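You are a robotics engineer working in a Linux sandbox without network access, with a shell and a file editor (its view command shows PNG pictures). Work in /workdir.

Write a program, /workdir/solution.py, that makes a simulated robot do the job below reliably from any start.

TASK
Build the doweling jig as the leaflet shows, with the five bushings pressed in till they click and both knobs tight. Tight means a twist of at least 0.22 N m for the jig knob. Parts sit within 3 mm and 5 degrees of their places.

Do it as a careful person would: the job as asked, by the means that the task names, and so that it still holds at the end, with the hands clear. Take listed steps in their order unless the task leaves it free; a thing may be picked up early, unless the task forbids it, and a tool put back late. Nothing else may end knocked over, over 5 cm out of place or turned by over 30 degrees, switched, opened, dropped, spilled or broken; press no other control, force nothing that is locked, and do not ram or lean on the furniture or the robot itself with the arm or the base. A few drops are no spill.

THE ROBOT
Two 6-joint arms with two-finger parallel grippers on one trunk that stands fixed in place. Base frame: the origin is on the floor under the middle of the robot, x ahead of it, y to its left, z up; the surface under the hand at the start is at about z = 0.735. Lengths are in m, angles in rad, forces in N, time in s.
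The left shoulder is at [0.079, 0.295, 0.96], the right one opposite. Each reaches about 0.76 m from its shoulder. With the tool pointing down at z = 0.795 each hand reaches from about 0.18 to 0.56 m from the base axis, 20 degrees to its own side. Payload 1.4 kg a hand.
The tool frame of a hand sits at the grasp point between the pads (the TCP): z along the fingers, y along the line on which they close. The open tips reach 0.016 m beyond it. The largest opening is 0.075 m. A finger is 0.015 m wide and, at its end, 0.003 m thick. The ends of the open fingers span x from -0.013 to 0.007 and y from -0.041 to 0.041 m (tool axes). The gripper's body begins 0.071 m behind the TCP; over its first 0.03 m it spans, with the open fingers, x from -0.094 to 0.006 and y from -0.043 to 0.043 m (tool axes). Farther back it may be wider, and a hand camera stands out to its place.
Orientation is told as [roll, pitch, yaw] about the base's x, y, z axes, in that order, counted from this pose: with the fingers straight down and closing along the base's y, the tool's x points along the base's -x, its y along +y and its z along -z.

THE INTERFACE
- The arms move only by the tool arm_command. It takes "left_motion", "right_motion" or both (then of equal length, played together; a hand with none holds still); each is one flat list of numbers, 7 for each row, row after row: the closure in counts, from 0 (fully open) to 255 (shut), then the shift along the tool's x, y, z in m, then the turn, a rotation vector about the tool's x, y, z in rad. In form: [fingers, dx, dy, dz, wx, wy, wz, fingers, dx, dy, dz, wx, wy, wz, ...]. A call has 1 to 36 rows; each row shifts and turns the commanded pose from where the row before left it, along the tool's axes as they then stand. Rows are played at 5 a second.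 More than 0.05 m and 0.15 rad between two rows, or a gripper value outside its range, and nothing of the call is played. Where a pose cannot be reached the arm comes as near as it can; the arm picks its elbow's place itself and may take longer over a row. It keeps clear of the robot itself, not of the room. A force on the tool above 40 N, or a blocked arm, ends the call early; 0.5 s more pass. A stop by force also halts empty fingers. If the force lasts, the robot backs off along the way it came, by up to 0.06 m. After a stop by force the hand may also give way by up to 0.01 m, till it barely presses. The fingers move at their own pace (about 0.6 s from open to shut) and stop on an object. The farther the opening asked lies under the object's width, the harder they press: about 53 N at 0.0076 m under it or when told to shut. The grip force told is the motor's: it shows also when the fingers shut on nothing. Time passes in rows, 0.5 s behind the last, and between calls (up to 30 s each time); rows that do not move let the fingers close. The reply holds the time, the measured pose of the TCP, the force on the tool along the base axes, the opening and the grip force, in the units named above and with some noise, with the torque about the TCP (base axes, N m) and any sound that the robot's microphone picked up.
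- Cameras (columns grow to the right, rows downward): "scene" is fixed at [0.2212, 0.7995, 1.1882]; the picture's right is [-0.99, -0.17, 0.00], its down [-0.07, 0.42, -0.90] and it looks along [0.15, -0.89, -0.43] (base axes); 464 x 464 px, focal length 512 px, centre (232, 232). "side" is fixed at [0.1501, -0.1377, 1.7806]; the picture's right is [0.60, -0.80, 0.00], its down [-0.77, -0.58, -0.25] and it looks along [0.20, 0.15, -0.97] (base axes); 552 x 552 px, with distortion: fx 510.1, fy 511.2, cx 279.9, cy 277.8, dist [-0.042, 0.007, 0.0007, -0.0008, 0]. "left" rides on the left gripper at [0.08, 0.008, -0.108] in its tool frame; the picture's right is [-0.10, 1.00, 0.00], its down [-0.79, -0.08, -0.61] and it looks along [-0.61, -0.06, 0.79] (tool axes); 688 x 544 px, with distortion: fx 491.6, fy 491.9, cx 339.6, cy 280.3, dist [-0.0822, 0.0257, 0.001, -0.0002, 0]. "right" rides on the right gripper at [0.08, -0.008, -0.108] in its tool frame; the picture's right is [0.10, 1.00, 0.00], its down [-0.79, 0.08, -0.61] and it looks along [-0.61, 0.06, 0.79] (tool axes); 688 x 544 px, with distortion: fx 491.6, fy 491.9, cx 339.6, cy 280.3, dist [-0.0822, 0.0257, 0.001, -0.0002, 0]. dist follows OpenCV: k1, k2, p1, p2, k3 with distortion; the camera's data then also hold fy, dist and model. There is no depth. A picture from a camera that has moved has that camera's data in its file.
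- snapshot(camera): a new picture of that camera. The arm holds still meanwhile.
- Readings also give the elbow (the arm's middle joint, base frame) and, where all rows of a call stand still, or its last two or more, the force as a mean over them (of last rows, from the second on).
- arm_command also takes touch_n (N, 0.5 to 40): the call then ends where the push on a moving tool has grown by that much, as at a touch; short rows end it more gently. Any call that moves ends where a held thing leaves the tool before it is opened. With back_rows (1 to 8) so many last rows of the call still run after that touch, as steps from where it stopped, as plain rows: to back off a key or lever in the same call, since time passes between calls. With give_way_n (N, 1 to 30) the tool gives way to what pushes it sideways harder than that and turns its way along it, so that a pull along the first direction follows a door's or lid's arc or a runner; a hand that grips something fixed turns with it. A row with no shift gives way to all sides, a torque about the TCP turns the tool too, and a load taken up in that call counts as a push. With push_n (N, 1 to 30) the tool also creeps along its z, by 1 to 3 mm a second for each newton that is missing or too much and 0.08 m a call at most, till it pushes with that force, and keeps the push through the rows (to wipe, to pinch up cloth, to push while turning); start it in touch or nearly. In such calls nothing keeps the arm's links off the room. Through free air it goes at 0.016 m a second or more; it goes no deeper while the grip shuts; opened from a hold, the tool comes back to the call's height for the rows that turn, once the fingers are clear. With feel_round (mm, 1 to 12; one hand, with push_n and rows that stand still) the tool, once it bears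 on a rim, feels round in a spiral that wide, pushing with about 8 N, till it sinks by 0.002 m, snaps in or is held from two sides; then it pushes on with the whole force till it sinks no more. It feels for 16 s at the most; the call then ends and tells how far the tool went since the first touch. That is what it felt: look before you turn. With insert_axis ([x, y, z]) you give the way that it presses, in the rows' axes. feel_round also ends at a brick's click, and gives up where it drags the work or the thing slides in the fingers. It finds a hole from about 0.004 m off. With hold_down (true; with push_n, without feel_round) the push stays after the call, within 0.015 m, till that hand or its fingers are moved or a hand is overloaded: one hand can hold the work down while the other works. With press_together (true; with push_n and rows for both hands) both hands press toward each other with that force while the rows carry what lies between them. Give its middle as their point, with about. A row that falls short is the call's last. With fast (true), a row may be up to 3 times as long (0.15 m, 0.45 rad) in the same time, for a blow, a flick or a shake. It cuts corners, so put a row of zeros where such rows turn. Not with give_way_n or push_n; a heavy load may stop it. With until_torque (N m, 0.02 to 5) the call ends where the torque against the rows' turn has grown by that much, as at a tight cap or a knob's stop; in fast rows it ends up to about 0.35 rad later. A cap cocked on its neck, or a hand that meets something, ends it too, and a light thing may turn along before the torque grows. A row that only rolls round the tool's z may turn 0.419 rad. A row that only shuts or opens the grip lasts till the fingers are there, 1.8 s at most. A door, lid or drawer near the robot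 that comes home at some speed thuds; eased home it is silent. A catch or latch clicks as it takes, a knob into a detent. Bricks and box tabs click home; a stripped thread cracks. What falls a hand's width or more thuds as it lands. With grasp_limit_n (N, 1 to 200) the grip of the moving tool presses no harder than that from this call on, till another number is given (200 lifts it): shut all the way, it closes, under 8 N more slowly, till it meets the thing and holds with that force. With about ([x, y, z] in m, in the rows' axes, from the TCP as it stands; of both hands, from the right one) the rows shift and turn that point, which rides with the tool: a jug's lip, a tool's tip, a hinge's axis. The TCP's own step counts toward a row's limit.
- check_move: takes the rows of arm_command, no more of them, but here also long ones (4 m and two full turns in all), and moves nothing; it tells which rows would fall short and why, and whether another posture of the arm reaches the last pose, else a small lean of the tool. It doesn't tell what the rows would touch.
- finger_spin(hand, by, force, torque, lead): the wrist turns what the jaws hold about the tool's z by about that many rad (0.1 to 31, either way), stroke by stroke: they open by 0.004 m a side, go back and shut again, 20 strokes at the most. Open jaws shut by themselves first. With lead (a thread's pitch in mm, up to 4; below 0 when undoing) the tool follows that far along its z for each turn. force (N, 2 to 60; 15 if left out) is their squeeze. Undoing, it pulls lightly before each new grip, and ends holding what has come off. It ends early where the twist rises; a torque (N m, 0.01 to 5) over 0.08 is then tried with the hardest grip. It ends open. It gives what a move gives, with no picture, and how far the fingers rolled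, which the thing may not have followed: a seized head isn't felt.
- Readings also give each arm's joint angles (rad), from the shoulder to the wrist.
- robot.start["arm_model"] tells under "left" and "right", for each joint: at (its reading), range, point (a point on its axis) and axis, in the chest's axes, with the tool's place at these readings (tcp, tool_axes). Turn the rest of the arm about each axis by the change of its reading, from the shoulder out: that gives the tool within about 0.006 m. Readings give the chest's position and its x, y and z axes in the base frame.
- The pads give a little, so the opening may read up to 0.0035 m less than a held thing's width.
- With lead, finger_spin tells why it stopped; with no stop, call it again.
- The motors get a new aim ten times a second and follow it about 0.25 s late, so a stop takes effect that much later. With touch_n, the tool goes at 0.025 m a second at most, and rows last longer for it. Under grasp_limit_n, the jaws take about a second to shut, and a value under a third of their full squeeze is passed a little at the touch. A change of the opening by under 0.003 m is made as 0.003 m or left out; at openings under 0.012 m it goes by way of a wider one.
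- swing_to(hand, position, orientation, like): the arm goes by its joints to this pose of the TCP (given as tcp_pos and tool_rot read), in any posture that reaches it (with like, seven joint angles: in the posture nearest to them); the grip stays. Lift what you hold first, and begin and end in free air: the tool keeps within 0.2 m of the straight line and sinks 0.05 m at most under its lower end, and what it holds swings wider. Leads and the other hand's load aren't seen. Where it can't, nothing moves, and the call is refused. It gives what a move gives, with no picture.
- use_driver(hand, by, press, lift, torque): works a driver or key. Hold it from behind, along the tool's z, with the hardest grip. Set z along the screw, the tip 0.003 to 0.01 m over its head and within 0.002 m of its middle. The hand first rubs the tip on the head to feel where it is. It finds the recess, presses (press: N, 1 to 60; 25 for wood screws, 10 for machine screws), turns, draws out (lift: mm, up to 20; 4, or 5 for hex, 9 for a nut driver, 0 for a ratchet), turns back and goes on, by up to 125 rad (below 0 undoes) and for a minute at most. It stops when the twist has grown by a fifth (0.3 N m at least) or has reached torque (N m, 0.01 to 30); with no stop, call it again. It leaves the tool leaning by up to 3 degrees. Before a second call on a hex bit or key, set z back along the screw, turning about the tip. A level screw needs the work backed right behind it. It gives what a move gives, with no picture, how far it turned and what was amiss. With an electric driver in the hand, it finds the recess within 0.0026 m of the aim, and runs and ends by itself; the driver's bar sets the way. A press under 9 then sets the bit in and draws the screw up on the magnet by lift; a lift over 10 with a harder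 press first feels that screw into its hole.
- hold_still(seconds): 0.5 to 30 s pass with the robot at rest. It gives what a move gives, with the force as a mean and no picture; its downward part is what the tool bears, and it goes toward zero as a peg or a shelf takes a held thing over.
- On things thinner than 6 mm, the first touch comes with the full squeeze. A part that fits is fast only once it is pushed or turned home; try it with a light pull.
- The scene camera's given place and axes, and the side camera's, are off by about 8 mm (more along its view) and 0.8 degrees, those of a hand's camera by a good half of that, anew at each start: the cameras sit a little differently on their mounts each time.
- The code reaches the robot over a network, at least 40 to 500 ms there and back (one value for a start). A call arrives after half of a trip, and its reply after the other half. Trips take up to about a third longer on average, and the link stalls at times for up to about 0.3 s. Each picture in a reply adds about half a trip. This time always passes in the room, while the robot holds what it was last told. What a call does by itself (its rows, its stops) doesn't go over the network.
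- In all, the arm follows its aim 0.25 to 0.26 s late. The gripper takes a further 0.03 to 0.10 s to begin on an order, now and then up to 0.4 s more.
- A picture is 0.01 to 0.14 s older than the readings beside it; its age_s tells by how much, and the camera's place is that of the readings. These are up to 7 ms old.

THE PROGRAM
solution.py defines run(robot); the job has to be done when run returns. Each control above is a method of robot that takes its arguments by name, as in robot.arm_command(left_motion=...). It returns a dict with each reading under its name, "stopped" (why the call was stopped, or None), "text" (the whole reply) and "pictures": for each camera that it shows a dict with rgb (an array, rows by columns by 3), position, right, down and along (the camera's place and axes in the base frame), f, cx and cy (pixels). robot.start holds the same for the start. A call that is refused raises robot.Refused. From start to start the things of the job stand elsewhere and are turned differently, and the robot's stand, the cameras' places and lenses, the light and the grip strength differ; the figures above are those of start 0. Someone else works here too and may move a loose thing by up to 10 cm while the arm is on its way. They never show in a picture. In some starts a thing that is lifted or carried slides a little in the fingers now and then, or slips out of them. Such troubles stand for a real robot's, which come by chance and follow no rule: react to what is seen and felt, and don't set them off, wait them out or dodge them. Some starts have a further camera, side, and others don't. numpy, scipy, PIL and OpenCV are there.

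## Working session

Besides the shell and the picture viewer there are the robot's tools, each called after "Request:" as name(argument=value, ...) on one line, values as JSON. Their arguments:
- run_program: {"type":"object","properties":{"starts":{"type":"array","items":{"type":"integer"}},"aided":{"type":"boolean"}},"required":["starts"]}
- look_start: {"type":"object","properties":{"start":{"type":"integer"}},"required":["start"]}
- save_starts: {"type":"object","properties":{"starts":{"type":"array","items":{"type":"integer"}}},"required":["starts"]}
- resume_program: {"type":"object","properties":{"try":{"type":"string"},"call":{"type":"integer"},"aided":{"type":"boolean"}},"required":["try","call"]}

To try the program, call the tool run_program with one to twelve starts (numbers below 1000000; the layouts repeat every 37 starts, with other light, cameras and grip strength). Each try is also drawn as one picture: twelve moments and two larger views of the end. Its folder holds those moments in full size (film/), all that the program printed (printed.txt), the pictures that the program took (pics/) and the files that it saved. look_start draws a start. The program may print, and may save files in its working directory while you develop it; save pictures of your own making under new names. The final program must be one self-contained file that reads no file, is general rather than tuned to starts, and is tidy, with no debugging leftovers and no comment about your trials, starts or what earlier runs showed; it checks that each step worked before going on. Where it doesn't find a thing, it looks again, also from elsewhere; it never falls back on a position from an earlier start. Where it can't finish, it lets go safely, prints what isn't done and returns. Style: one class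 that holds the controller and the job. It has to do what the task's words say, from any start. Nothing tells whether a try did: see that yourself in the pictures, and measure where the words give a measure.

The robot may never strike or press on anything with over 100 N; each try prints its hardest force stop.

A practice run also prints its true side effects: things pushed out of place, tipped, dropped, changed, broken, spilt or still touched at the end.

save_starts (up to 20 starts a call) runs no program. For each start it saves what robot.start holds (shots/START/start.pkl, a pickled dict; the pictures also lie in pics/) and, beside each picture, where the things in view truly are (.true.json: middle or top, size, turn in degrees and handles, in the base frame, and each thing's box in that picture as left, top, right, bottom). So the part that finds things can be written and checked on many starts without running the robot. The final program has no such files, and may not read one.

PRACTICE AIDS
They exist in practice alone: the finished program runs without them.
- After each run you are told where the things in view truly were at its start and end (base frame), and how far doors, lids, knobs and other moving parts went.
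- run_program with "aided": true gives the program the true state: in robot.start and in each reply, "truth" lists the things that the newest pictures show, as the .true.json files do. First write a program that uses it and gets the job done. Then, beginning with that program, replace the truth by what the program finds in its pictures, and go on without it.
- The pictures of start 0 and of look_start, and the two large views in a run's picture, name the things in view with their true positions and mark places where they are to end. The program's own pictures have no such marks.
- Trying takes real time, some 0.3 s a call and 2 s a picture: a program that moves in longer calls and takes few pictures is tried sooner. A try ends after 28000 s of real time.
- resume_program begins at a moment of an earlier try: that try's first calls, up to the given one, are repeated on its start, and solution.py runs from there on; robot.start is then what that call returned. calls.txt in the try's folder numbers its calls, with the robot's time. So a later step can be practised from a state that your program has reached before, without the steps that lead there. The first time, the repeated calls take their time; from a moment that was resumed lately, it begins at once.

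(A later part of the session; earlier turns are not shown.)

```bash
cd /workdir; cat dev/a_geom.py dev/b_shapes.py dev/c_parts.py
```

```text
from contextlib import suppress
from copy import deepcopy
from itertools import product
from types import SimpleNamespace as Record

import cv2
import numpy as np
from scipy.spatial.transform import Rotation

MM = 1e-3
DEG = np.pi / 180
UP = np.array([0.0, 0.0, 1.0])
TABLE = 0.735
HANDS = ("left", "right")
SIDE = {"left": 1.0, "right": -1.0}

# ---------------------------------------------------------------- poses (4 x 4)


def rot_x(a):
    c, s = np.cos(a), np.sin(a)
    return np.array([[1, 0, 0], [0, c, -s], [0, s, c]])


def rot_y(a):
    c, s = np.cos(a), np.sin(a)
    return np.array([[c, 0, s], [0, 1, 0], [-s, 0, c]])


def rot_z(a):
    c, s = np.cos(a), np.sin(a)
    return np.array([[c, -s, 0], [s, c, 0], [0, 0, 1]])


def rot(vector):
    return cv2.Rodrigues(np.asarray(vector, float))[0]


def rot_vector(matrix):
    return Rotation.from_matrix(matrix).as_rotvec()


def pose(position=(0, 0, 0), axes=np.eye(3)):
    out = np.eye(4)
    out[:3, :3], out[:3, 3] = axes, position
    return out


def inverse(frame):
    return pose(-frame[:3, :3].T @ frame[:3, 3], frame[:3, :3].T)


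def place(frame, points):
    return np.asarray(points) @ frame[:3, :3].T + frame[:3, 3]


def local(frame, points):
    return (np.asarray(points) - frame[:3, 3]) @ frame[:3, :3]


def shifted(frame, offset):
    return pose(frame[:3, 3] + offset, frame[:3, :3])


def twisted(frame, twist):
    """The frame shifted by twist[:3] and turned about its own origin by twist[3:]."""
    return pose(frame[:3, 3] + twist[:3], rot(twist[3:]) @ frame[:3, :3])


def turned(frame, centre, angle):
    """The frame turned about the vertical through a point."""
    return pose(centre, rot_z(angle)) @ shifted(frame, -np.asarray(centre))


def twist_between(a, b):
    return np.r_[b[:3, 3] - a[:3, 3], rot_vector(b[:3, :3] @ a[:3, :3].T)]


def heading(vector):
    return np.arctan2(vector[1], vector[0])


def wrap(angle, period=2 * np.pi):
    return (angle + period / 2) % period - period / 2


def norm(vector):
    return float(np.linalg.norm(vector))


# ---------------------------------------------------------------- the arms

DOWN = np.diag([-1.0, 1.0, -1.0])
LINKS = np.array([[20, 0, 0], [0, 0, 264], [245, 0, 60], [0, 0, -74], [0, 0, 0], [-44, 0, -166.3]]) * MM
JOINT_LOW = np.array([-2.5, -1.535, -1.535, -3.106, -1.535, -2.059])
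JOINT_HIGH = np.array([2.5, 2.059, 1.483, -0.035, 1.535, 2.059])
STIFFNESS = np.array([80, 80, 80, 10, 10, 10])
FOREARM, ELBOW_BEND = np.hypot(0.245, 0.06), np.arctan2(0.245, 0.06)


def shoulder(hand):
    return np.array([0.06, 0.3 * SIDE[hand], 0.96])


def chain(hand, joints, trunk=np.eye(4)):
    """The tool's pose, and a point on and the direction of each joint's axis."""
    at, axes, points, directions = place(trunk, shoulder(hand)), trunk[:3, :3], [], []
    for turn, axis, angle, link in zip((rot_z, rot_y, rot_y, rot_y, rot_x, rot_z), (2, 1, 1, 1, 0, 2), joints, LINKS):
        axes = axes @ turn(angle)
        points.append(at)
        directions.append(axes[:, axis])
        at = at + axes @ link
    return pose(at, axes @ DOWN), np.array(points), np.array(directions)


def solve_joints(hand, tools):
    """Elbow-up joint angles for one or many tool poses; past its reach the arm is stretched out."""
    axes = tools[..., :3, :3] @ DOWN
    x, y, z = np.moveaxis(tools[..., :3, 3] - axes @ LINKS[5] - shoulder(hand), -1, 0)
    swing = np.arctan2(y, x)
    cos, sin = np.cos(swing)[..., None], np.sin(swing)[..., None]
    ahead, aside = cos * axes[..., 0, :] + sin * axes[..., 1, :], cos * axes[..., 1, :] - sin * axes[..., 0, :]
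    pitch = np.arctan2(ahead[..., 2], axes[..., 2, 2])
    out, up, upper = np.hypot(x, y) - LINKS[0, 0] - LINKS[3, 2] * np.sin(pitch), z - LINKS[3, 2] * np.cos(pitch), LINKS[1, 2]
    bend = np.arccos(np.clip((out**2 + up**2 - upper**2 - FOREARM**2) / (2 * upper * FOREARM), -1, 1))
    lift = np.arctan2(out, up) - np.arctan2(FOREARM * np.sin(bend), upper + FOREARM * np.cos(bend))
    elbow = bend - ELBOW_BEND
    return np.stack([swing, lift, elbow, pitch - lift - elbow, np.arcsin(np.clip(-aside[..., 2], -1, 1)),
                     np.arctan2(aside[..., 0], aside[..., 1])], -1)


def joint_margin(joints):
    """How far (rad) each posture is from a joint's end or a stretched elbow."""
    return np.minimum(np.minimum(joints - JOINT_LOW, JOINT_HIGH - joints).min(-1), 0.5 * (joints[..., 2] + ELBOW_BEND - 0.25))


def within_range(hand, tool):
    return chain(hand, np.clip(solve_joints(hand, tool), JOINT_LOW + 0.05, JOINT_HIGH - 0.05))[0]


# An arm's calibration: 6 joint zero errors, the camera's shift and turn on its mount, 5 gains for the sag
# of the joints under the arm's weight, the play that the 6 joints have taken up, and the trunk's shift and lean.
MOUNT, PLAY, TRUNK = slice(6, 12), slice(17, 23), slice(23, 29)
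JOINT_PLAY = np.array([0.15, 0.08, 0.1, 0.2, 0.2, 0.25]) * DEG
CALIBRATION_MEAN = np.r_[np.zeros(12), np.array([0.04, 0.2, 0.25, 0.25, 0.3]) * DEG, np.zeros(12)]
CALIBRATION_SPREAD = np.r_[np.full(6, 2.2 * DEG), np.full(3, 5.5 * MM), np.full(3, 0.45 * DEG),
                           np.array([0.03, 0.1, 0.1, 0.2, 0.2]) * DEG, JOINT_PLAY,
                           np.full(3, 0.8 * MM), np.full(3, 0.15 * DEG)]
SHARED_SPREAD = np.r_[np.zeros(TRUNK.start + 2), 3 * MM, 1.2 * DEG, 1.2 * DEG, 0]
CHEST = pose((0, 0, 0.96))


def error_basis(hand, joints):
    """The matrix that turns a calibration into the joints' errors in this posture."""
    tool, points, directions = chain(hand, joints)
    weights = ((points[1] + points[2]) / 2, 11.8), ((points[2] + points[3]) / 2, 9.8), (points[3], 4.4), \
        (points[4], 3.9), (place(tool, (-0.044, 0, -0.11)), 6.9)
    load = [sum(w * ((at[0] - points[j, 0]) * directions[j, 1] - (at[1] - points[j, 1]) * directions[j, 0])
                for at, w in weights[j - 1:]) for j in (1, 3, 4)]
    basis = np.eye(6, TRUNK.stop) + np.eye(6, TRUNK.stop, PLAY.start)
    basis[[1, 3, 4, 3, 4], 12 + np.arange(5)] = load[0], np.tanh(load[1] / 0.1), np.tanh(load[2] / 0.1), *load[1:]
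    return basis


def screws(at, axes):
    """Shifts along and turns about these axes through a point, as motions (v, w) of the base frame."""
    return np.block([[axes, np.cross(at, axes.T).T], [np.zeros((3, 3)), axes]])


# ---------------------------------------------------------------- shapes (given in mm)


def block(length, width, bottom, top):
    return Record(kind="block", low=np.array([-length / 2, -width / 2, bottom]) * MM,
                  high=np.array([length / 2, width / 2, top]) * MM)


def drum(diameter, bottom, top, x=0, y=0, rims=(True, True), lobes=0):
    return Record(kind="drum", at=np.array([x, y]) * MM, radius=diameter / 2 * MM, bottom=bottom * MM, top=top * MM,
                  rims=rims, lobes=lobes * MM)


def ring(diameter, z, x=0, y=0, facing=1):
    return Record(kind="ring", at=np.array([x, y]) * MM, radius=diameter / 2 * MM, z=z * MM, facing=facing)


def outline(shape, eye, step):
    """Points and tangents of the edges of a shape that face the eye, all in the shape's frame."""
    points, tangents = [], []

    def line(a, b):
        count = max(2, int(norm(b - a) / step))
        points.append(a + (np.arange(count)[:, None] + 0.5) / count * (b - a))
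        tangents.append(np.tile((b - a) / norm(b - a), (count, 1)))

    for solid in shape:
        if solid.kind == "block":
            ends = np.array([solid.low, solid.high])
            faces = np.array([eye < solid.low, eye > solid.high])
            for a, b, c in (0, 1, 2), (1, 2, 0), (2, 0, 1):
                for i, j in np.ndindex(2, 2):
                    if faces[i, b] or faces[j, c]:
                        edge = ends.copy()
                        edge[:, b], edge[:, c] = ends[i, b], ends[j, c]
                        line(*edge)
            continue
        angle = np.linspace(0, 2 * np.pi, max(12, int(7 * solid.radius / step)), endpoint=False)
        out, along = np.c_[np.cos(angle), np.sin(angle), 0 * angle], np.c_[-np.sin(angle), np.cos(angle), 0 * angle]
        if solid.kind == "ring":
            if (eye[2] - solid.z) * solid.facing > 0.2 * norm(eye - (*solid.at, solid.z)):
                points.append(out * solid.radius + (*solid.at, solid.z))
                tangents.append(along)
            continue
        radius = solid.radius + solid.lobes * np.cos(5 * angle)[:, None]
        along = along * radius - out * 5 * solid.lobes * np.sin(5 * angle)[:, None]
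        rim, along = out * radius + (*solid.at, 0), along / np.linalg.norm(along, axis=1, keepdims=True)
        wall = (eye[0] - rim[:, 0]) * along[:, 1] > (eye[1] - rim[:, 1]) * along[:, 0]
        for z, cap, drawn in zip((solid.bottom, solid.top), (eye[2] < solid.bottom, eye[2] > solid.top), solid.rims):
            if drawn:
                points.append(rim[wall | cap] + z * UP)
                tangents.append(along[wall | cap])
        away = eye[:2] - solid.at
        if not solid.lobes and norm(away) > 0.25 * abs(eye[2] - solid.top) + solid.radius:
            for a in heading(away) + np.array([-1, 1]) * np.arccos(solid.radius / norm(away)):
                foot = solid.at + solid.radius * np.array([np.cos(a), np.sin(a)])
                line(np.r_[foot, solid.bottom], np.r_[foot, solid.top])
    return np.vstack(points), np.vstack(tangents)


def edges_from(shape, eye, step):
    """The part of the outline that the shape itself does not hide, evenly spaced as the eye sees it."""
    points, tangents = outline(shape, eye, step)
    kept = np.flatnonzero(~crossed(shape, points, eye))
    sights = (points[kept] - eye) / np.linalg.norm(points[kept] - eye, axis=1, keepdims=True)
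    crowd = np.exp((sights @ sights.T - 1) / (0.45 * step / norm(eye))**2).sum(1)
    kept = kept[np.diff(np.floor(np.cumsum(np.minimum(1.2 / crowd, 1))), prepend=0) > 0]
    return points[kept], tangents[kept]


def points_on(shape):
    return np.vstack([outline(shape, eye, 0.008)[0] for eye in (UP, -UP)])


def corners_of(solid):
    """Points whose hull is a block or a drum."""
    if solid.kind == "block":
        return np.array(list(product(*zip(solid.low, solid.high))))
    angle = np.arange(20) * np.pi / 10
    rim = solid.at + (solid.radius + solid.lobes * np.cos(5 * angle))[:, None] * np.c_[np.cos(angle), np.sin(angle)]
    return np.c_[np.tile(rim, (2, 1)), np.repeat((solid.bottom, solid.top), len(rim))]


def crossed(shape, points, eye, grow=-0.4 * MM):
    """Which of the lines of sight from these points to the eye pass through the shape."""
    sight = eye - points
    sight[abs(sight) < 1e-9] = 1e-9
    hit = np.zeros(len(points), bool)
    for solid in shape:
        if solid.kind == "block":
            a, b = (solid.low - grow - points) / sight, (solid.high + grow - points) / sight
            enter, leave = np.minimum(a, b).max(1), np.maximum(a, b).min(1)
        elif solid.kind == "drum":
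            a, b = (solid.bottom - grow - points[:, 2]) / sight[:, 2], (solid.top + grow - points[:, 2]) / sight[:, 2]
            off, flat = points[:, :2] - solid.at, sight[:, :2]
            square = (flat**2).sum(1)
            middle = -(off * flat).sum(1) / square
            radius = solid.radius + grow
            if solid.lobes:
                where = off + flat * b[:, None]
                radius = radius + solid.lobes * np.cos(5 * np.arctan2(where[:, 1], where[:, 0]))
            half = np.sqrt(np.maximum(middle**2 - ((off**2).sum(1) - radius**2) / square, 0))
            enter, leave = np.maximum(np.minimum(a, b), middle - half), np.minimum(np.maximum(a, b), middle + half)
        else:
            continue
        hit |= np.minimum(leave, 1) > np.maximum(enter, 0) + 1e-7
    return hit


def distance_to(shape, points):
    """Distance from each point to the shape (negative inside)."""
    best = np.full(len(points), np.inf)
    for solid in shape:
        if solid.kind == "block":
            gap = np.maximum(solid.low - points, points - solid.high)
        elif solid.kind == "drum":
            gap = np.c_[np.hypot(*(points[:, :2] - solid.at).T) - solid.radius - solid.lobes,
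                        np.maximum(solid.bottom - points[:, 2], points[:, 2] - solid.top)]
        else:
            continue
        best = np.minimum(best, np.linalg.norm(np.maximum(gap, 0), axis=1) + np.minimum(gap.max(1), 0))
    return best


# ---------------------------------------------------------------- the jig and the gripper

BED_TOP, BAR_TOP, STUD_TOP, STUD_X, STUD_Y = 32, 92, 109, 110, -7.5
HEAD, SHANK = 10, 17
PEGS = (-55, 28.5), (55, 28.5), (-70, -1.5), (-70, -27.5)


def bushing(head, shank, bore):
    return [drum(head, 0, HEAD - 0.7, rims=(True, False)), drum(shank, 1.5 - SHANK, 0, rims=(False, True)),
            drum(shank - 1.6, -SHANK, 0.5 - SHANK, rims=(True, False)), drum(head - 1.4, HEAD - 0.7, HEAD, rims=(False, True)),
            ring(bore + 1.4, HEAD), ring(bore, -SHANK, facing=-1)]


SHAPES = {
    "bed": [block(279.2, 109.1, 4.3, BED_TOP - 0.3)]
    + [drum(7.8, *span, x, STUD_Y) for x in (-STUD_X, STUD_X) for span in ((BED_TOP, BAR_TOP), (BAR_TOP, STUD_TOP))]
    + [drum(8, BED_TOP, BED_TOP + 10, x, y, rims=(True, False)) for x, y in PEGS],
    "holder": [block(124, 84, 0, 26)],
    "leaflet": [block(100, 450, 0, 305)],
    "bar": [block(259.8, 37.9, 0, 19.9)] + [ring(d, 20, x) for x, d in
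                                      ((-110, 9.1), (-62, 11.4), (-33, 14.4), (0, 17.4), (33, 14.4), (62, 11.4), (110, 9.1))],
    "fence": [block(169.7, 19.8, 0, 31.9)],
    "stop": [block(47.8, 21.8, 0, 27.8)],
    "spacer": [drum(29.9, 0, 39.9), ring(8.9, 39.9), ring(8.9, 0, facing=-1)],
    "washer": [drum(25.9, 0, 8), ring(8.7, 8), ring(8.7, 0, facing=-1)],
    "knob": [drum(35.2, 13.3, 25.6, lobes=2.75), drum(21.5, 0, 13.3)],
    "small bushing": bushing(16.9, 10.8, 6.2),
    "medium bushing": bushing(19.9, 13.8, 8.2),
    "large bushing": bushing(22.9, 16.8, 10.2),
}

RADIUS = {kind: np.linalg.norm(points_on(shape), axis=1).max() for kind, shape in SHAPES.items()}
HEADS = {"small bushing": 17, "medium bushing": 20, "large bushing": 23}
FOOTPRINTS = {"bar": (0.262, 0.04), "holder": (0.126, 0.086), "fence": (0.172, 0.026)}
# The ranges of each kind's lightness, redness and yellowness against the bench.
COLOURS = {
    "bar": (0.1, 0.7, -0.08, 0.1, -0.05, 0.2), "holder": (0, 0.5, -0.05, 0.25, 0.15, 0.45),
    "fence": (-1.2, -0.25, 0.15, 0.45, 0.1, 0.4), "stop": (-0.9, -0.05, 0.4, 0.8, 0.1, 0.4),
    "spacer": (-0.55, 0.05, 0.17, 0.45, 0.42, 0.9), "washer": (-0.4, 0.7, -0.06, 0.07, -0.06, 0.1),
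    "knob": (-1.3, -0.15, -0.05, 0.1, -0.05, 0.13), "small bushing": (-0.8, 0.3, 0.05, 0.33, 0.2, 1.5),
    "medium bushing": (-0.45, 0.6, -0.05, 0.08, -0.05, 0.12), "large bushing": (-1.8, -0.6, -0.08, 0.08, -0.13, 0.06),
}
PLINTH = [block(360, 860, 792, 857)]

# A finger in the tool's frame (mm): for each z, how far its back lies outside of its pad, and the x of its heel.
FINGER_Z = np.array([-56, -50, -30, -13, 0, 5, 10, 16])
FINGER_BACK = np.array([22, 21.74, 13.45, 6.4, 4.09, 3.26, 2.42, 0.38])
FINGER_HEEL = np.array([-70, -64, -45.56, -30.1, -19.8, -15.94, -11.1, -5.35])
FINGER_FRONT, FINGER_TIP = 7, 16
OPEN = 0.075


def finger_corners(width, side):
    y = side * (width / 2 / MM + np.r_[FINGER_BACK, 0 * FINGER_Z, 0 * FINGER_Z])
    return np.c_[np.r_[np.full(2 * len(FINGER_Z), FINGER_FRONT), FINGER_HEEL], y, np.tile(FINGER_Z, 3)] * MM


def finger_edges(width):
    """Points and tangents of the edges of the open fingers that the hand's camera sees."""
    back, heel = np.linspace(13, -48, 30), np.linspace(15, -28, 22)
    lines = [np.c_[FINGER_FRONT + 0 * back, np.interp(back, FINGER_Z, FINGER_BACK), back],
             np.c_[np.interp(heel, FINGER_Z, FINGER_HEEL), np.interp(heel, [-30, -10, 5], [1.58, 0.32, 0]), heel],
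             np.linspace((4, 0, FINGER_TIP), (-5, 0, FINGER_TIP), 6)]
    lines = [(line * MM + (0, width / 2, 0)) * (1, side, 1) for line in lines for side in (-1, 1)]
    return np.vstack(lines), np.vstack([np.gradient(line, axis=0) for line in lines])


def gripper_points(width):
    """Points on the hand in the tool's frame, and the room that each of them needs."""
    z = np.array([16, 11, 5, -3, -12, -22, -33, -45, -56])
    back, heel = np.interp(z, FINGER_Z, FINGER_BACK), np.interp(z, FINGER_Z, FINGER_HEEL)
    finger = np.vstack([np.c_[FINGER_FRONT + share * (heel - FINGER_FRONT), width / 2 / MM + out * back, z]
                        for share, out in ((0, 0), (0, 1), (0.33, 0.8), (0.67, 0.6), (1, 0.2))])
    finger = np.vstack([finger, [(x, width / 2 / MM + out, -63) for x in (-94, -78) for out in (4, 22)]])
    palm = [(x, y, -71) for x in np.linspace(-82, 7, 6) for y in np.linspace(-43, 43, 6)]
    sides = [(x, y, -95) for x in (-82, -38, 7) for y in (-43, 43)] + [(-82, 0, -112), (20, 0, -122), (45, 0, -122)]
    camera = [(x, y, z) for x, z in ((70, -115), (90, -101), (104, -120), (85, -134)) for y in (-20, 0, 20)]
    wrist = [(-44 + r * np.cos(a), r * np.sin(a), z) for a in np.arange(8) * np.pi / 4 for r, z in ((30, -135), (80, -195))]
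    groups = finger, finger * (1, -1, 1), palm, sides, camera, wrist
    slack = 2 * [np.interp(finger[:, 2], (-56, -12, 16), (7, 3, 1.5))] + [np.full(len(group), 10) for group in groups[2:]]
    return np.vstack(groups) * MM, np.concatenate(slack) * MM


def grips(width, height, pad, floor, turns=(0, 180), leans=range(-50, 36, 5), offsets=(0,), rolls=(0,), least=-3):
    """Ways to hold a part (mm and degrees), as the tool's pose in the part's frame: the pad's point (x, z) lies
    at this height on the part's axis, or higher if the fingertips would be below the floor. A block may be taken with
    the hand rolled about its length; it then tips into line with the pads as they close. In a good grip the
    opening reads at least so much less than the width."""
    hold, take, cost = [], [], []
    for turn, lean, offset, roll in product(turns, leans, offsets, rolls):
        axes = rot_z(turn * DEG) @ rot_y(lean * DEG) @ DOWN
        at = (offset, 0, height) - axes @ (pad[0], 0, pad[1])
        at[2] = max(at[2], floor - min(axes[2] @ (x, 0, FINGER_TIP) for x in (FINGER_FRONT, FINGER_HEEL[-1])))
        middle = pose((0, 0, height * MM))
        hold.append(pose(at * MM, axes))
        take.append(middle @ pose(axes=rot_x(roll * DEG)) @ inverse(middle) @ hold[-1])
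        cost.append((offset / 40)**2 + abs(roll) / 8)
    return Record(width=np.full(len(hold), width * MM), least=np.full(len(hold), least * MM),
                  hold=np.array(hold), take=np.array(take), cost=np.array(cost))


def rest(grip=None, height=0, tip=0, centre=0, step=360, period=360):
    """A way to lie on the bench, tipped about the own y: its frame, the turns about the vertical that look different,
    and its grips. A tipped part keeps the grips that come from above, drawn back as far as the bench demands."""
    frame = pose((-centre * MM, 0, TABLE + height * MM), rot_y(tip * DEG))
    if tip:
        tools = frame @ grip.hold
        tips = np.array([(x * MM, side * (grip.width[0] / 2 + GAP + MM), FINGER_TIP * MM)
                         for x in (FINGER_FRONT, FINGER_HEEL[-1]) for side in (-1, 1)])
        back = np.maximum(TABLE + MM - tools[:, 2, 3] - (tools[:, 2, :3] @ tips.T).min(1), 0) / np.maximum(-tools[:, 2, 2], 0.01)
        grip.hold[:, :3, 3] -= back[:, None] * grip.hold[:, :3, 2]
        grip.take, grip.cost = grip.hold, 3 * abs(tools[:, 2, 1]) + back / (2 * MM)
        kept = (back < 2.3 * MM) & (tools[:, 2, 2] < -0.35) & (abs(tools[:, 2, 1]) < 0.55)
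        grip = Record(**{name: values[kept] for name, values in vars(grip).items()})
    return Record(frame=frame, turns=wrap(np.arange(0, period, step), period) * DEG, grip=grip)


def upside_down(width, height, top, turns, period):
    """On its head. The hand cannot turn the part quite onto its side; it is let go short of that, and tips over."""
    leans, alike = np.array([-50, -45, -40, -35, 35, 40]), [wrap(turn - side, period) + side for side in (0, 180) for turn in turns]
    way = rest(grips(width, height, (0.5, 12), -99, np.tile(turns, 2), 180 + leans), top, 180, 0, 12, period)
    way.grip.hold = grips(width, height, (0.5, 12), -99, alike, 180 + 1.5 * leans).hold
    return way


def bushing_rests(head):
    """On its side, on its shank and on its head. On its side it is taken square across the head or, only to move it,
    askew or from end to end."""
    side = rest(grips(head, 5, (0.5, 11.5), -9, ACROSS, ANY_LEAN, least=0.5), 0.491 * head, 79, -3.5, 15)
    for width, x, turns in (head + 3, 8.5, (15, 30, 150, 165)), (29, 0, (60, 75, 90, 105, 120)):
        loose = grips(width, 5, (0.5, 12), 1.5, np.r_[turns, np.add(turns, 180)])
        loose.hold = loose.take = inverse(side.frame) @ pose((x * MM, 0, TABLE)) @ loose.hold
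        loose.cost += 1
        side.grip = Record(**{name: np.concatenate([values, getattr(loose, name)]) for name, values in vars(side.grip).items()})
    return [side, rest(grips(head, 5, (0.5, 10), -9, ALL_ROUND), SHANK), upside_down(head - 6, -8, HEAD, ALL_ROUND, 1)]


GAP, LET_GO, HOVER = 4 * MM, 3 * MM, 45 * MM
DEAR, DETOUR = 4.0, 1.5
ALL_ROUND, ACROSS, LOBES = range(0, 360, 15), np.add.outer((0, 180), range(-30, 31, 10)).ravel(), range(18, 360, 36)
ANY_LEAN, ROLLS = range(-180, 180, 5), (0, -6, 6, -12, 12, -18, 18, -25, 25)
# The ways in which each kind can rest, the usual one first.
RESTS = {
    "bar": [rest(grips(38, 11, (-2, 8), 2.5, offsets=(0, -16, 16, -47, 47)), step=15, period=180)],
    "fence": [rest(grips(20, 22, (-2, 6), 9, offsets=(0, -20, 20, -40, 40), rolls=ROLLS), step=15, period=180)],
    "stop": [rest(grips(22, 19, (-2, 7), 8, rolls=ROLLS), step=12, period=180)],
    "spacer": [rest(grips(30, 27, (-2, 6), 12, ALL_ROUND)), rest(grips(30, 24, (-1, 9), -99, ACROSS, ANY_LEAN), 15, 90, 20, 15, 180)],
    "washer": [rest(grips(26, 4, (0.5, 12), 1.5, ALL_ROUND))],
    "knob": [rest(grips(38, 20, (-1, 8), 8, LOBES), step=12, period=72),
             *(rest(grips(38, 20, (-1, 8), -99, LOBES, ANY_LEAN), height, tip, -15, 15) for height, tip in ((16.8, -90), (9.9, -67))),
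             upside_down(21.5, 5, 25.6, LOBES, 72)],
    **{kind: bushing_rests(head) for kind, head in HEADS.items()},
}
RESTS["large bushing"].insert(0, RESTS["large bushing"].pop(1))
KNOB_HOLDS = grips(38, 20, (-1, 8), 8, (0,), range(-40, 31, 10)).hold
PITCH, TIGHT, ARC_STEP = 1.25 * MM, 0.45, 6 * DEG
# The spread of a held part's pose in the tool's frame: as it was taken, after a slide, and after a long one.
HOLD_SPREADS = np.array([[0.8, 0.4, 0.8, 0.4, 0.5, 0.4], [3, 0.5, 3, 1, 8, 1], [6, 1, 6, 4, 20, 4]]) * np.repeat([MM, DEG], 3)


def laid_out(way, spot):
    """The frames of a thing that rests this way over a spot (x, y, height above the bench)."""
    return np.array([pose(spot, rot_z(turn)) @ way.frame for turn in way.turns])


def rest_of(part):
    return max(RESTS[part.kind], key=lambda way: way.frame[2, :3] @ part.frame[2, :3])


def facing(spot, yaws, leans):
    """Poses of the tool at a spot, for all these turns and leans (degrees)."""
    return np.array([pose(spot, rot_z(yaw * DEG) @ rot_y(lean * DEG) @ DOWN) for yaw, lean in product(yaws, leans)])


def new_seat(kind, x, y, z, entry, turns=ALL_ROUND, proud=0):
    """A part's place in the bed's frame (mm), from how far above it is guided, its equally good turns, and how much
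    higher it rests till it is pressed or screwed home."""
    return Record(kind=kind, frames=np.array([pose(np.array([x, y, z]) * MM, rot_z(turn * DEG)) for turn in turns]),
                  entry=entry * MM, proud=proud * MM, part=None, done=False)


def seats():
    """The places of the parts, in the order of the leaflet."""
    ends = -STUD_X, STUD_X
    return [new_seat("stop", -70, -14.5, BED_TOP, 14, (90, 270)), new_seat("fence", 0, 28.5, BED_TOP, 14, (0, 180)),
            *(new_seat("spacer", x, STUD_Y, BED_TOP, STUD_TOP - BED_TOP) for x in ends),
            new_seat("bar", 0, STUD_Y, BAR_TOP - 20, STUD_TOP - BAR_TOP + 20, (0, 180)),
            *(new_seat(size + " bushing", x, STUD_Y, BAR_TOP, SHANK, proud=2) for size, x in
              (("small", -62), ("medium", -33), ("large", 0), ("medium", 33), ("small", 62))),
            *(new_seat("washer", x, STUD_Y, BAR_TOP, STUD_TOP - BAR_TOP) for x in ends),
            *(new_seat("knob", x, STUD_Y, BAR_TOP + 8, STUD_TOP - BAR_TOP - 8, range(0, 360, 12), 7) for x in ends)]


# Where the hands go to look over the bench: x, y, z, lean and turn.
LOOKOUTS = {
    "left": ((0.35, 0.33, 1.01, -0.35, -1.3), (0.4, 0.31, 0.98, 0.15, -1.3), (0.36, 0.19, 1.03, -0.3, -1.3),
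             (0.36, 0.09, 1.01, -0.15, -1.2), (0.46, 0.08, 0.97, -0.25, 0.1), (0.45, 0.16, 0.99, 0.3, 1.6)),
    "right": ((0.42, -0.39, 0.98, -0.25, 1.3), (0.44, -0.29, 0.98, -0.15, 1.4), (0.42, -0.16, 1.0, 0.25, -1.6),
              (0.46, -0.27, 0.97, -0.05, -1.6), (0.39, -0.41, 0.97, 0.05, -1.7), (0.39, -0.39, 0.99, 0.25, -1.9)),
}
SURVEY_OFFSETS = (0, 0, 0), (-0.04, 0.04, 0.02), (-0.02, -0.05, 0.03), (0.03, 0.02, -0.02)
MIDDLE = np.array([0.46, -0.14, TABLE])
SURE, LIKELY, FAINT = 0.52, 0.42, 0.28
```

```bash
cd /workdir; cat dev/d_image.py dev/e_class.py
```

```text
# ---------------------------------------------------------------- pictures

TONES = np.array([[0.3, 0.5, 0.2], [0.55, -0.55, 0.0], [0.25, 0.25, -0.5]], np.float32).T
TINTS = np.array([[0.3, 0.5, 0.2], [1, -1, 0], [0, 1, -1]]).T
VIVID = np.float32([1, 5, 5])
FAINT_EDGE = 0.02
SWELL = 0.7  # by how many pixels light and blur may make a thing look larger or smaller


def develop(picture):
    """A view: the undistorted picture with its brightness and colour channels."""
    lens = np.array([[picture["f"], 0, picture["cx"]], [0, picture.get("fy", picture["f"]), picture["cy"]], [0, 0, 1]])
    rgb = cv2.undistort(np.ascontiguousarray(picture["rgb"]), lens, np.array(picture.get("dist", np.zeros(5)), float))
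    grey = np.median(rgb[::8, ::8], (0, 1)) + 1
    tones = cv2.GaussianBlur(np.float32(rgb * (grey.mean() / grey)) @ TONES, (0, 0), 0.8)
    return Record(rgb=rgb, tones=tones, focal=np.diag(lens)[:2], centre=lens[:2, 2], fields={},
                  free=np.ones(rgb.shape[:2], np.uint8))


def project(view, camera, points):
    seen = local(camera, points)
    return seen[..., :2] / np.maximum(seen[..., 2:], 1e-3) * view.focal + view.centre


def sample(image, pixels, blend=cv2.INTER_LINEAR):
    """The image's values at the pixels (rows by columns by 2); zero outside of it."""
    return cv2.remap(image, pixels.astype(np.float32).clip(-1e4, 1e4), None, blend)


def edge_weight(strength):
    return strength**2 / (strength**2 + FAINT_EDGE**2)


def edge_field(view, blur):
    """Sharp edges as vectors at twice the angle of their normal, spread by blur pixels. Colour counts for more than
    brightness: it tells steel from the bench, and shadows have none."""
    if not view.fields:
        gain = 0.125 * VIVID / (view.tones[..., :1] + 30)
        gx, gy = cv2.Sobel(view.tones, -1, 1, 0) * gain, cv2.Sobel(view.tones, -1, 0, 1) * gain
        field = np.dstack([(gx * gx - gy * gy).sum(2), 2 * (gx * gy).sum(2)])
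        size, angle = np.linalg.norm(field, axis=2)**0.5 + 1e-6, np.arctan2(field[..., 1], field[..., 0]) / 2
        grid, step = np.dstack(np.indices(size.shape)[::-1]), np.dstack([np.cos(angle), np.sin(angle)])
        beside = np.array([sample(size, grid + away * step) for away in (-1, 1, -3, 3)])
        sharp = (size - beside[2:].min(0)).clip(0) * (size >= beside[:2].max(0))
        view.fields[0] = field * (view.free * edge_weight(sharp) / size**2)[..., None]
    if blur not in view.fields:
        view.fields[blur] = cv2.GaussianBlur(view.fields[0], (0, 0), blur) * np.float32(3.5 * blur)
    return view.fields[blur]


def field_score(view, blur, pixels, normals):
    """For each row of pixels: how well they lie on edges that have these normals."""
    found = sample(edge_field(view, blur), pixels)
    return (found[..., 0] * (normals[:, 0]**2 - normals[:, 1]**2) + found[..., 1] * 2 * normals.prod(1)).clip(-0.2, 1).mean(-1)


def find_edges(view, pixels, normals, reach):
    """For each pixel: how far along its normal the best edge within reach lies, and that edge's weight."""
    steps = np.arange(-reach - 1, reach + 1.1, 0.5)
    across = pixels[:, None] + steps[:, None] * normals[:, None]
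    profile = sum(sample(view.tones, across + k * (normals[:, ::-1] * (-1, 1))[:, None]) for k in (-1.3, 0, 1.3)) / 3
    slope = np.linalg.norm(profile[:, 2:] - profile[:, :-2], axis=2)
    before, middle, after, steps = slope[:, :-2], slope[:, 1:-1], slope[:, 2:], steps[2:-2]
    weight = edge_weight(middle / (profile[:, 2:-2, 0] + 30)) * ((middle >= before) & (middle > after))
    best = np.arange(len(pixels)), (weight * middle**0.3 * np.exp(-0.5 * (steps / reach)**2)).argmax(1)
    bend = np.minimum(before[best] - 2 * middle[best] + after[best], -1e-6)
    return steps[best[1]] + np.clip(0.25 * (before[best] - after[best]) / bend, -0.3, 0.3), weight[best]


def pixel_motion(view, camera, points):
    """How the pixels of points in the base frame move (n x 2 x 6) with a motion (v, w) of these points."""
    seen = local(camera, points)
    slope = np.concatenate([np.tile(np.eye(2), (len(seen), 1, 1)), -(seen[:, :2] / seen[:, 2:])[..., None]], 2)
    slope = slope * (view.focal / seen[:, 2:])[..., None] @ camera[:3, :3].T
    return np.concatenate([slope, np.cross(points[:, None], slope)], 2)


def trace(view, camera, frame, points, tangents):
    """Edge points of a frame: their places in the base frame, their pixels and their normals in the picture."""
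    points = place(frame, points)
    pixels = project(view, camera, points)
    along = project(view, camera, points + 1e-5 * tangents @ frame[:3, :3].T) - pixels
    return points, pixels, along[:, ::-1] * (-1, 1) / (np.linalg.norm(along, axis=1, keepdims=True) + 1e-15)


def in_view(view, pixels):
    return sample(view.free, pixels[None], cv2.INTER_NEAREST)[0] > 0


def paint_out(free, pixels, rim):
    hull = cv2.convexHull(pixels.clip(-5000, 5000).round().astype(np.int32))
    cv2.fillConvexPoly(free, hull, 0)
    cv2.polylines(free, [hull], True, 0, rim)


def best_shift(view, pixels, normals, modes, random):
    """Anneals the amounts of the modes (n x 2 x k, pixels for one sigma each) that best lay the points on edges."""
    size = np.sqrt((modes**2).sum(1).mean(0)) + 1e-9
    blur = max([1] + [b for b in (2, 4, 8) if b < 0.5 * size.max()])
    tries, spread = np.zeros((1, len(size))), np.full(len(size), 1.3)
    while True:
        for count in 1200, 400:
            parents = tries[random.integers(len(tries), size=count)]
            tries = np.vstack([tries, parents + spread * random.standard_normal(parents.shape)])
            score = field_score(view, blur, pixels + np.einsum("nik,tk->tni", modes, tries, optimize=True), normals)
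            tries = tries[np.argsort(0.004 * (tries**2).sum(1) - score)[:30]]
            spread = np.minimum(0.7 * blur / size, 0.7)
        if blur == 1:
            return tries[0]
        blur //= 2


# A map of the bench from above, in cells of 2.5 mm.
CELL = 2.5 * MM
BENCH = np.dstack(np.meshgrid(np.arange(0.11, 0.86, CELL), np.arange(-0.74, 0.48, CELL), indexing="ij"))


def bench_at(height):
    return np.dstack([BENCH, np.full(BENCH.shape[:2], TABLE + height)])


def footprint_peaks(values, known, size, yaws, count):
    """The best places (score, x, y, yaw) for a rectangle that is high in the map and low all around."""
    half = int((np.hypot(*size) / 2 + 0.022) / CELL)
    cells = np.dstack(np.mgrid[-half:half + 1, -half:half + 1]) * CELL
    best, best_yaw = np.full(values.shape, -9.0), np.zeros(values.shape)
    for yaw in yaws:
        gap = (abs(cells @ rot_z(yaw)[:2, :2]) - np.array(size) / 2).max(2)
        inner, outer = gap < 0, (gap > 0.007) & (gap < 0.02)
        kernel = (inner / inner.sum() - outer / outer.sum()).astype(np.float32)
        score = cv2.filter2D(((values - 0.3) * known).astype(np.float32), -1, kernel, borderType=cv2.BORDER_CONSTANT)
        best, best_yaw = np.maximum(best, score), np.where(score > best, yaw, best_yaw)
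    peaks = np.argwhere(best >= cv2.dilate(best, np.ones((9, 9))))
    return sorted(((best[i, j], *BENCH[i, j], best_yaw[i, j]) for i, j in peaks if best[i, j] > 0.1), reverse=True)[:count]


def blobs(bench, wanted):
    """The spots (x, y, 0) in the wanted part of the map where something small lies on plain bench, best first."""
    radius = np.hypot(*np.mgrid[-20:21, -20:21]) * CELL

    def mean(values, window):
        total, count = (cv2.filter2D(np.float32(layer * bench.known), -1, window / window.sum()) for layer in (values, 1))
        return total / (count + 0.1)

    def lone(values, size, near, far):
        plain = np.maximum(bench.edgy, bench.solid) < 0.25
        return mean(values, np.exp(-(radius / size)**4)) * mean(plain, (radius > near) & (radius < far)).clip(0)**0.5

    score = np.maximum(lone(0.2 * bench.solid + 0.8 * bench.edgy, 0.014, 0.022, 0.035), 0.8 * lone(bench.solid, 0.02, 0.036, 0.05))
    peaks = np.argwhere((score >= cv2.dilate(score, np.ones((11, 11)))) & (score > 0.2) & wanted)
    return [np.r_[BENCH[i, j], 0] for i, j in sorted(peaks, key=lambda peak: -score[tuple(peak)])]


def leaflet_in(bench, behind):
    """The frame of the leaflet, which leans back from a long pale edge beyond this x, or None."""
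    cells, best = np.dstack(np.mgrid[-45:46, -100:101]) * CELL, (0.3, None)
    for yaw in np.arange(-24, 25, 1.5) * DEG:
        back, along = np.moveaxis(cells @ rot_z(yaw)[:2, :2], 2, 0)
        sheet = (back > 0) & (back < 0.015) & (abs(along) < 0.21)
        around = (back > -0.02) & (back < 0.015) & (abs(along) < 0.24) & ~sheet
        score = cv2.filter2D(np.float32(bench.pale), -1, sheet / sheet.sum() - around / around.sum(), borderType=cv2.BORDER_CONSTANT)
        score *= BENCH[..., 0] > behind
        if score.max() > best[0]:
            foot = pose((*BENCH[np.unravel_index(score.argmax(), score.shape)], TABLE), rot_z(yaw) @ rot_y(25 * DEG))
            best = score.max(), foot @ pose((0.046, 0, 0))
    return best[1]


def new_part(kind, frame=None, parent=None):
    """A thing on the bench. Its frame counts from its parent: the base frame (None), a hand or the bed."""
    return Record(identity=object(), kind=kind, shape=SHAPES.get(kind), frame=frame, parent=parent, slot=None)


def on_bench(shift, turn):
    """The spread of a pose that is free only along the bench."""
    return np.array([shift, shift, 0.4 * MM, 0.1 * DEG, 0.1 * DEG, turn])


class Mishap(Exception):
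    """A step that did not work."""


class Lost(Mishap):
    """A part is no longer where it was believed to be."""

    def __init__(self, part, message):
        super().__init__(message)
        self.part = part


class JigBuilder:
    """The controller and the job."""

    def __init__(self, robot):
        self.robot, self.reading = robot, robot.start
        self.random = np.random.default_rng(0)
        self.parts, self.closure = [], dict.fromkeys(HANDS, 0)
        self.command = {hand: self.read_tool(hand) for hand in HANDS}
        self.calibration = {hand: CALIBRATION_MEAN.copy() for hand in HANDS}
        self.slots = dict(zip(HANDS, np.arange(2 * TRUNK.stop).reshape(2, -1)))
        self.doubt = np.diag(np.tile(CALIBRATION_SPREAD**2, 2)) + np.tile(np.diag(SHARED_SPREAD**2), (2, 2))
        self.play_taken_at = {hand: self.joints(hand) for hand in HANDS}
        self.bed, self.tied = self.add(new_part("bed", pose((0, 0, TABLE))), on_bench(0.1, 0.5)), set()
        self.seats, self.shunned, self.heard = seats(), [], ""
        self.surveys, self.span, self.bench_area, self.carried = 0, (-0.3, 0.1), None, None
        self.mount = {}
        for hand in HANDS:
            picture = robot.start["pictures"][hand]
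            axes = Rotation.from_matrix(np.c_[picture["right"], picture["down"], picture["along"]]).as_matrix()
            self.mount[hand] = inverse(self.read_tool(hand)) @ pose(picture["position"], axes)

    # ------------------------------------------------------------ what is believed

    def read_tool(self, hand):
        roll, pitch, yaw = self.reading[hand + "_tool_rot"]
        return pose(self.reading[hand + "_tcp_pos"], rot_z(yaw) @ rot_y(pitch) @ rot_x(roll) @ DOWN)

    def joints(self, hand):
        return solve_joints(hand, self.read_tool(hand))

    def trunk(self, hand):
        return twisted(CHEST, self.calibration[hand][TRUNK]) @ inverse(CHEST)

    def true_chain(self, hand, joints):
        return chain(hand, joints + error_basis(hand, joints) @ self.calibration[hand], self.trunk(hand))

    def joints_for(self, hand, tool):
        """The joint readings at which the tool truly has this pose."""
        joints = solve_joints(hand, inverse(self.trunk(hand)) @ tool)
        return joints - error_basis(hand, joints) @ self.calibration[hand]

    def tool(self, hand):
        """Where the tool truly is, as far as it is known."""
        return self.true_chain(hand, self.joints(hand))[0]

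    def camera_on(self, hand):
        return twisted(self.mount[hand], self.calibration[hand][MOUNT])

    def camera(self, view):
        return self.true_chain(view.hand, view.joints)[0] @ self.camera_on(view.hand)

    def origin(self, part, view=None):
        """The frame that the part's own counts from."""
        if part.parent is None:
            return np.eye(4)
        if part.parent is self.bed:
            return self.bed.frame
        return self.true_chain(view.hand, view.joints)[0] if view and view.hand == part.parent else self.tool(part.parent)

    def where(self, part, view=None):
        return self.origin(part, view) @ part.frame

    def add(self, part, spread):
        part.slot = len(self.doubt) + np.arange(6)
        self.doubt = np.pad(self.doubt, (0, 6))
        self.parts.append(part)
        self.forget(part, spread)
        return part

    def loose(self, kind):
        """The known parts of this kind that have no seat yet."""
        return [part for part in self.parts if part.kind == kind and all(seat.part is not part for seat in self.seats)]

    def lacking(self, kind):
        """How many parts of this kind are still to be found."""
        return max(sum(seat.kind == kind for seat in self.seats), 1) - sum(part.kind == kind for part in self.parts)

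    def forget(self, part, spread):
        """Starts the part's pose anew, with this spread of its shifts and turns."""
        self.doubt[part.slot] = self.doubt[:, part.slot] = 0
        self.loosen(part, spread)

    def loosen(self, part, spread):
        self.doubt[part.slot, part.slot] += np.square(spread)

    def renew_play(self, hand, joints):
        """The farther the joints have gone, the less their last play says about the present one."""
        kept = 0.8 * np.exp(-abs(joints - self.play_taken_at[hand]).max() / 0.15)
        slot = self.slots[hand][PLAY]
        self.play_taken_at[hand] = joints
        self.calibration[hand][PLAY] *= kept
        self.doubt[slot] *= kept
        self.doubt[:, slot] *= kept
        self.doubt[slot, slot] += (1 - kept**2) * JOINT_PLAY**2

    def influence(self, view, part):
        """How the part moves (v, w) before the camera with each unknown."""
        hand, slot = view.hand, self.slots[view.hand]
        tool, points, directions = self.true_chain(hand, view.joints)
        out = np.zeros((6, len(self.doubt)))
        if part.parent != hand:
            out[:, slot] = -np.c_[np.cross(points, directions), directions].T @ error_basis(hand, view.joints)
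            out[:, slot[TRUNK]] = -screws(CHEST[:3, 3], np.eye(3))
        out[:, slot[MOUNT]] = -screws(place(tool, self.camera_on(hand)[:3, 3]), tool[:3, :3])
        if part.slot is not None:
            out[:, part.slot] = screws(self.where(part, view)[:3, 3], self.origin(part, view)[:3, :3])
        if part.parent is self.bed:
            out[:, self.bed.slot] = screws(self.bed.frame[:3, 3], np.eye(3))
        return out

    def belief(self):
        return dict(self.calibration), [part.frame for part in self.parts]

    def believe(self, belief, change):
        for hand in HANDS:
            self.calibration[hand] = belief[0][hand] + change[self.slots[hand]]
        for part, frame in zip(self.parts, belief[1]):
            part.frame = twisted(frame, change[part.slot])

    def memory(self):
        return deepcopy((self.belief(), self.doubt, self.play_taken_at))

    def recall(self, memory):
        belief, self.doubt, self.play_taken_at = deepcopy(memory)
        self.believe(belief, np.zeros(len(self.doubt)))

    # ------------------------------------------------------------ seeing

    def make_view(self, hand, picture):
        view = develop(picture)
        view.hand, view.joints, view.width = hand, self.joints(hand), self.reading[hand + "_gripper_width"]
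        return view

    def mask_gripper(self, view, fingers=True):
        camera = self.camera_on(view.hand)
        view.free[:], view.fields = 0, {}
        view.free[6:-6, 6:-6] = 1
        body = np.array([[x, y, z] for x, z in ((8, -52), (8, -95), (-70, -66)) for y in (-90, 90)]) * MM
        for corners in [body] + [finger_corners(view.width, side) for side in (-1, 1) if fingers]:
            paint_out(view.free, project(view, camera, corners), 9)

    def visible_edges(self, view, part):
        """The part's edge points and tangents that nothing known hides, in its own frame, and their share of all."""
        if part.kind == "fingers":
            return *finger_edges(view.width), 1.0
        camera, frame = self.camera(view), self.where(part, view)
        eye = camera[:3, 3]
        step = max(norm(eye - frame[:3, 3]), 0.15) / (70 if RADIUS[part.kind] > 0.05 else 180)
        points, tangents = edges_from(part.shape, local(frame, eye), step)
        spots = place(frame, points)
        shown = in_view(view, project(view, camera, spots))
        shown[shown] = ~self.hidden(spots[shown], eye, view, part)
        return points[shown], tangents[shown], shown.mean()

    def hidden(self, spots, eye, view, but=None):
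        """Which of the spots lie behind the robot's plinth or a known thing."""
        behind = crossed(PLINTH, spots, eye, 3 * MM)
        if len(spots):
            middle = spots.mean(0)
            sight, size = eye - middle, np.linalg.norm(spots - middle, axis=1).max()
            for other in self.parts:
                there = self.where(other, view)
                away = there[:3, 3] - middle
                away -= sight * np.clip(away @ sight / (sight @ sight), 0, 1)
                if other is not but and away @ away < (size + RADIUS[other.kind])**2:
                    behind |= crossed(other.shape, local(there, spots), local(there, eye))
        return behind

    def sight(self, view, part, needed=0.4):
        """Fits the part to the picture's edges and, if enough of them are there, takes in what that tells
        of the part and of the arm. Returns the share of its edges that were found."""
        before, change = self.belief(), np.zeros(len(self.doubt))
        *edges, _ = self.visible_edges(view, part)
        if len(edges[0]) < 15:
            return 0.0
        camera, influence = self.camera(view), self.influence(view, part)
        spots, pixels, normals = trace(view, camera, self.where(part, view), *edges)
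        motion = pixel_motion(view, camera, spots)
        whiten = np.linalg.cholesky(np.einsum("nik,nil->kl", motion, motion) / len(spots) + 1e-6 * np.eye(6)).T
        sizes, shapes = np.linalg.eigh(whiten @ influence @ self.doubt @ influence.T @ whiten.T)
        if sizes[-1] > 1:
            shapes, sizes = shapes[:, sizes > 0.1], np.sqrt(sizes[sizes > 0.1])
            amounts = best_shift(view, pixels, normals, motion @ np.linalg.solve(whiten, shapes * sizes), self.random)
            change = self.doubt @ influence.T @ whiten.T @ shapes @ (amounts / sizes)
        for reach in 4, 3, 3, 2, 2:
            self.believe(before, change)
            if reach != 2:
                *edges, _ = self.visible_edges(view, part)
            if len(edges[0]) < 15:
                share = 0.0
                break
            camera, influence = self.camera(view), self.influence(view, part)
            spots, pixels, normals = trace(view, camera, self.where(part, view), *edges)
            offset, weight = find_edges(view, pixels, normals, reach)
            swell = np.tanh(((pixels - pixels.mean(0)) * normals).sum(1) / 3)
            left = offset - swell * np.clip((weight * swell) @ offset / (weight @ swell**2 + 1), -SWELL, SWELL)
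            share = float((weight * np.exp(-0.5 * (left / 1.2)**2)).mean())
            weight = weight / (1 + (3 * left / reach)**2) * 4 * min(1, 40 / len(offset))
            slope = np.einsum("ni,nik->nk", normals, pixel_motion(view, camera, spots))
            weighed = slope.T * weight - np.outer(slope.T @ (weight * swell), weight * swell) / (weight @ swell**2 + (0.4 * SWELL)**-2)
            firmness, lever = weighed @ slope, self.doubt @ influence.T
            gain = lever @ np.linalg.inv(np.eye(6) + firmness @ influence @ lever)
            change = gain @ (weighed @ offset + firmness @ influence @ change)
        self.believe(before, change * (share >= needed))
        if share >= needed:
            self.doubt -= gain @ firmness @ lever.T
            self.doubt = (self.doubt + self.doubt.T) / 2
        return share

    def nudge(self, view, part, frame):
        """Takes in that the view shows the part roughly at this frame."""
        now, lever = self.where(part, view), self.doubt @ self.influence(view, part).T
        basis = screws(now[:3, 3], np.eye(3))
        rough = basis @ np.diag(np.repeat([6 * MM, 3 * DEG], 3)**2) @ basis.T
        gain = lever @ np.linalg.inv(self.influence(view, part) @ lever + rough)
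        self.believe(self.belief(), gain @ basis @ twist_between(now, frame))
        self.doubt = self.doubt - gain @ lever.T

    def take_in(self, view):
        """Readies a new view; open fingers in it tell how the camera sits."""
        self.renew_play(view.hand, view.joints)
        if view.width > OPEN - 2 * MM and self.doubt[self.slots[view.hand][6], self.slots[view.hand][6]] > (0.3 * MM)**2:
            self.mask_gripper(view, fingers=False)
            self.sight(view, new_part("fingers", np.eye(4), view.hand))
        self.mask_gripper(view)
```

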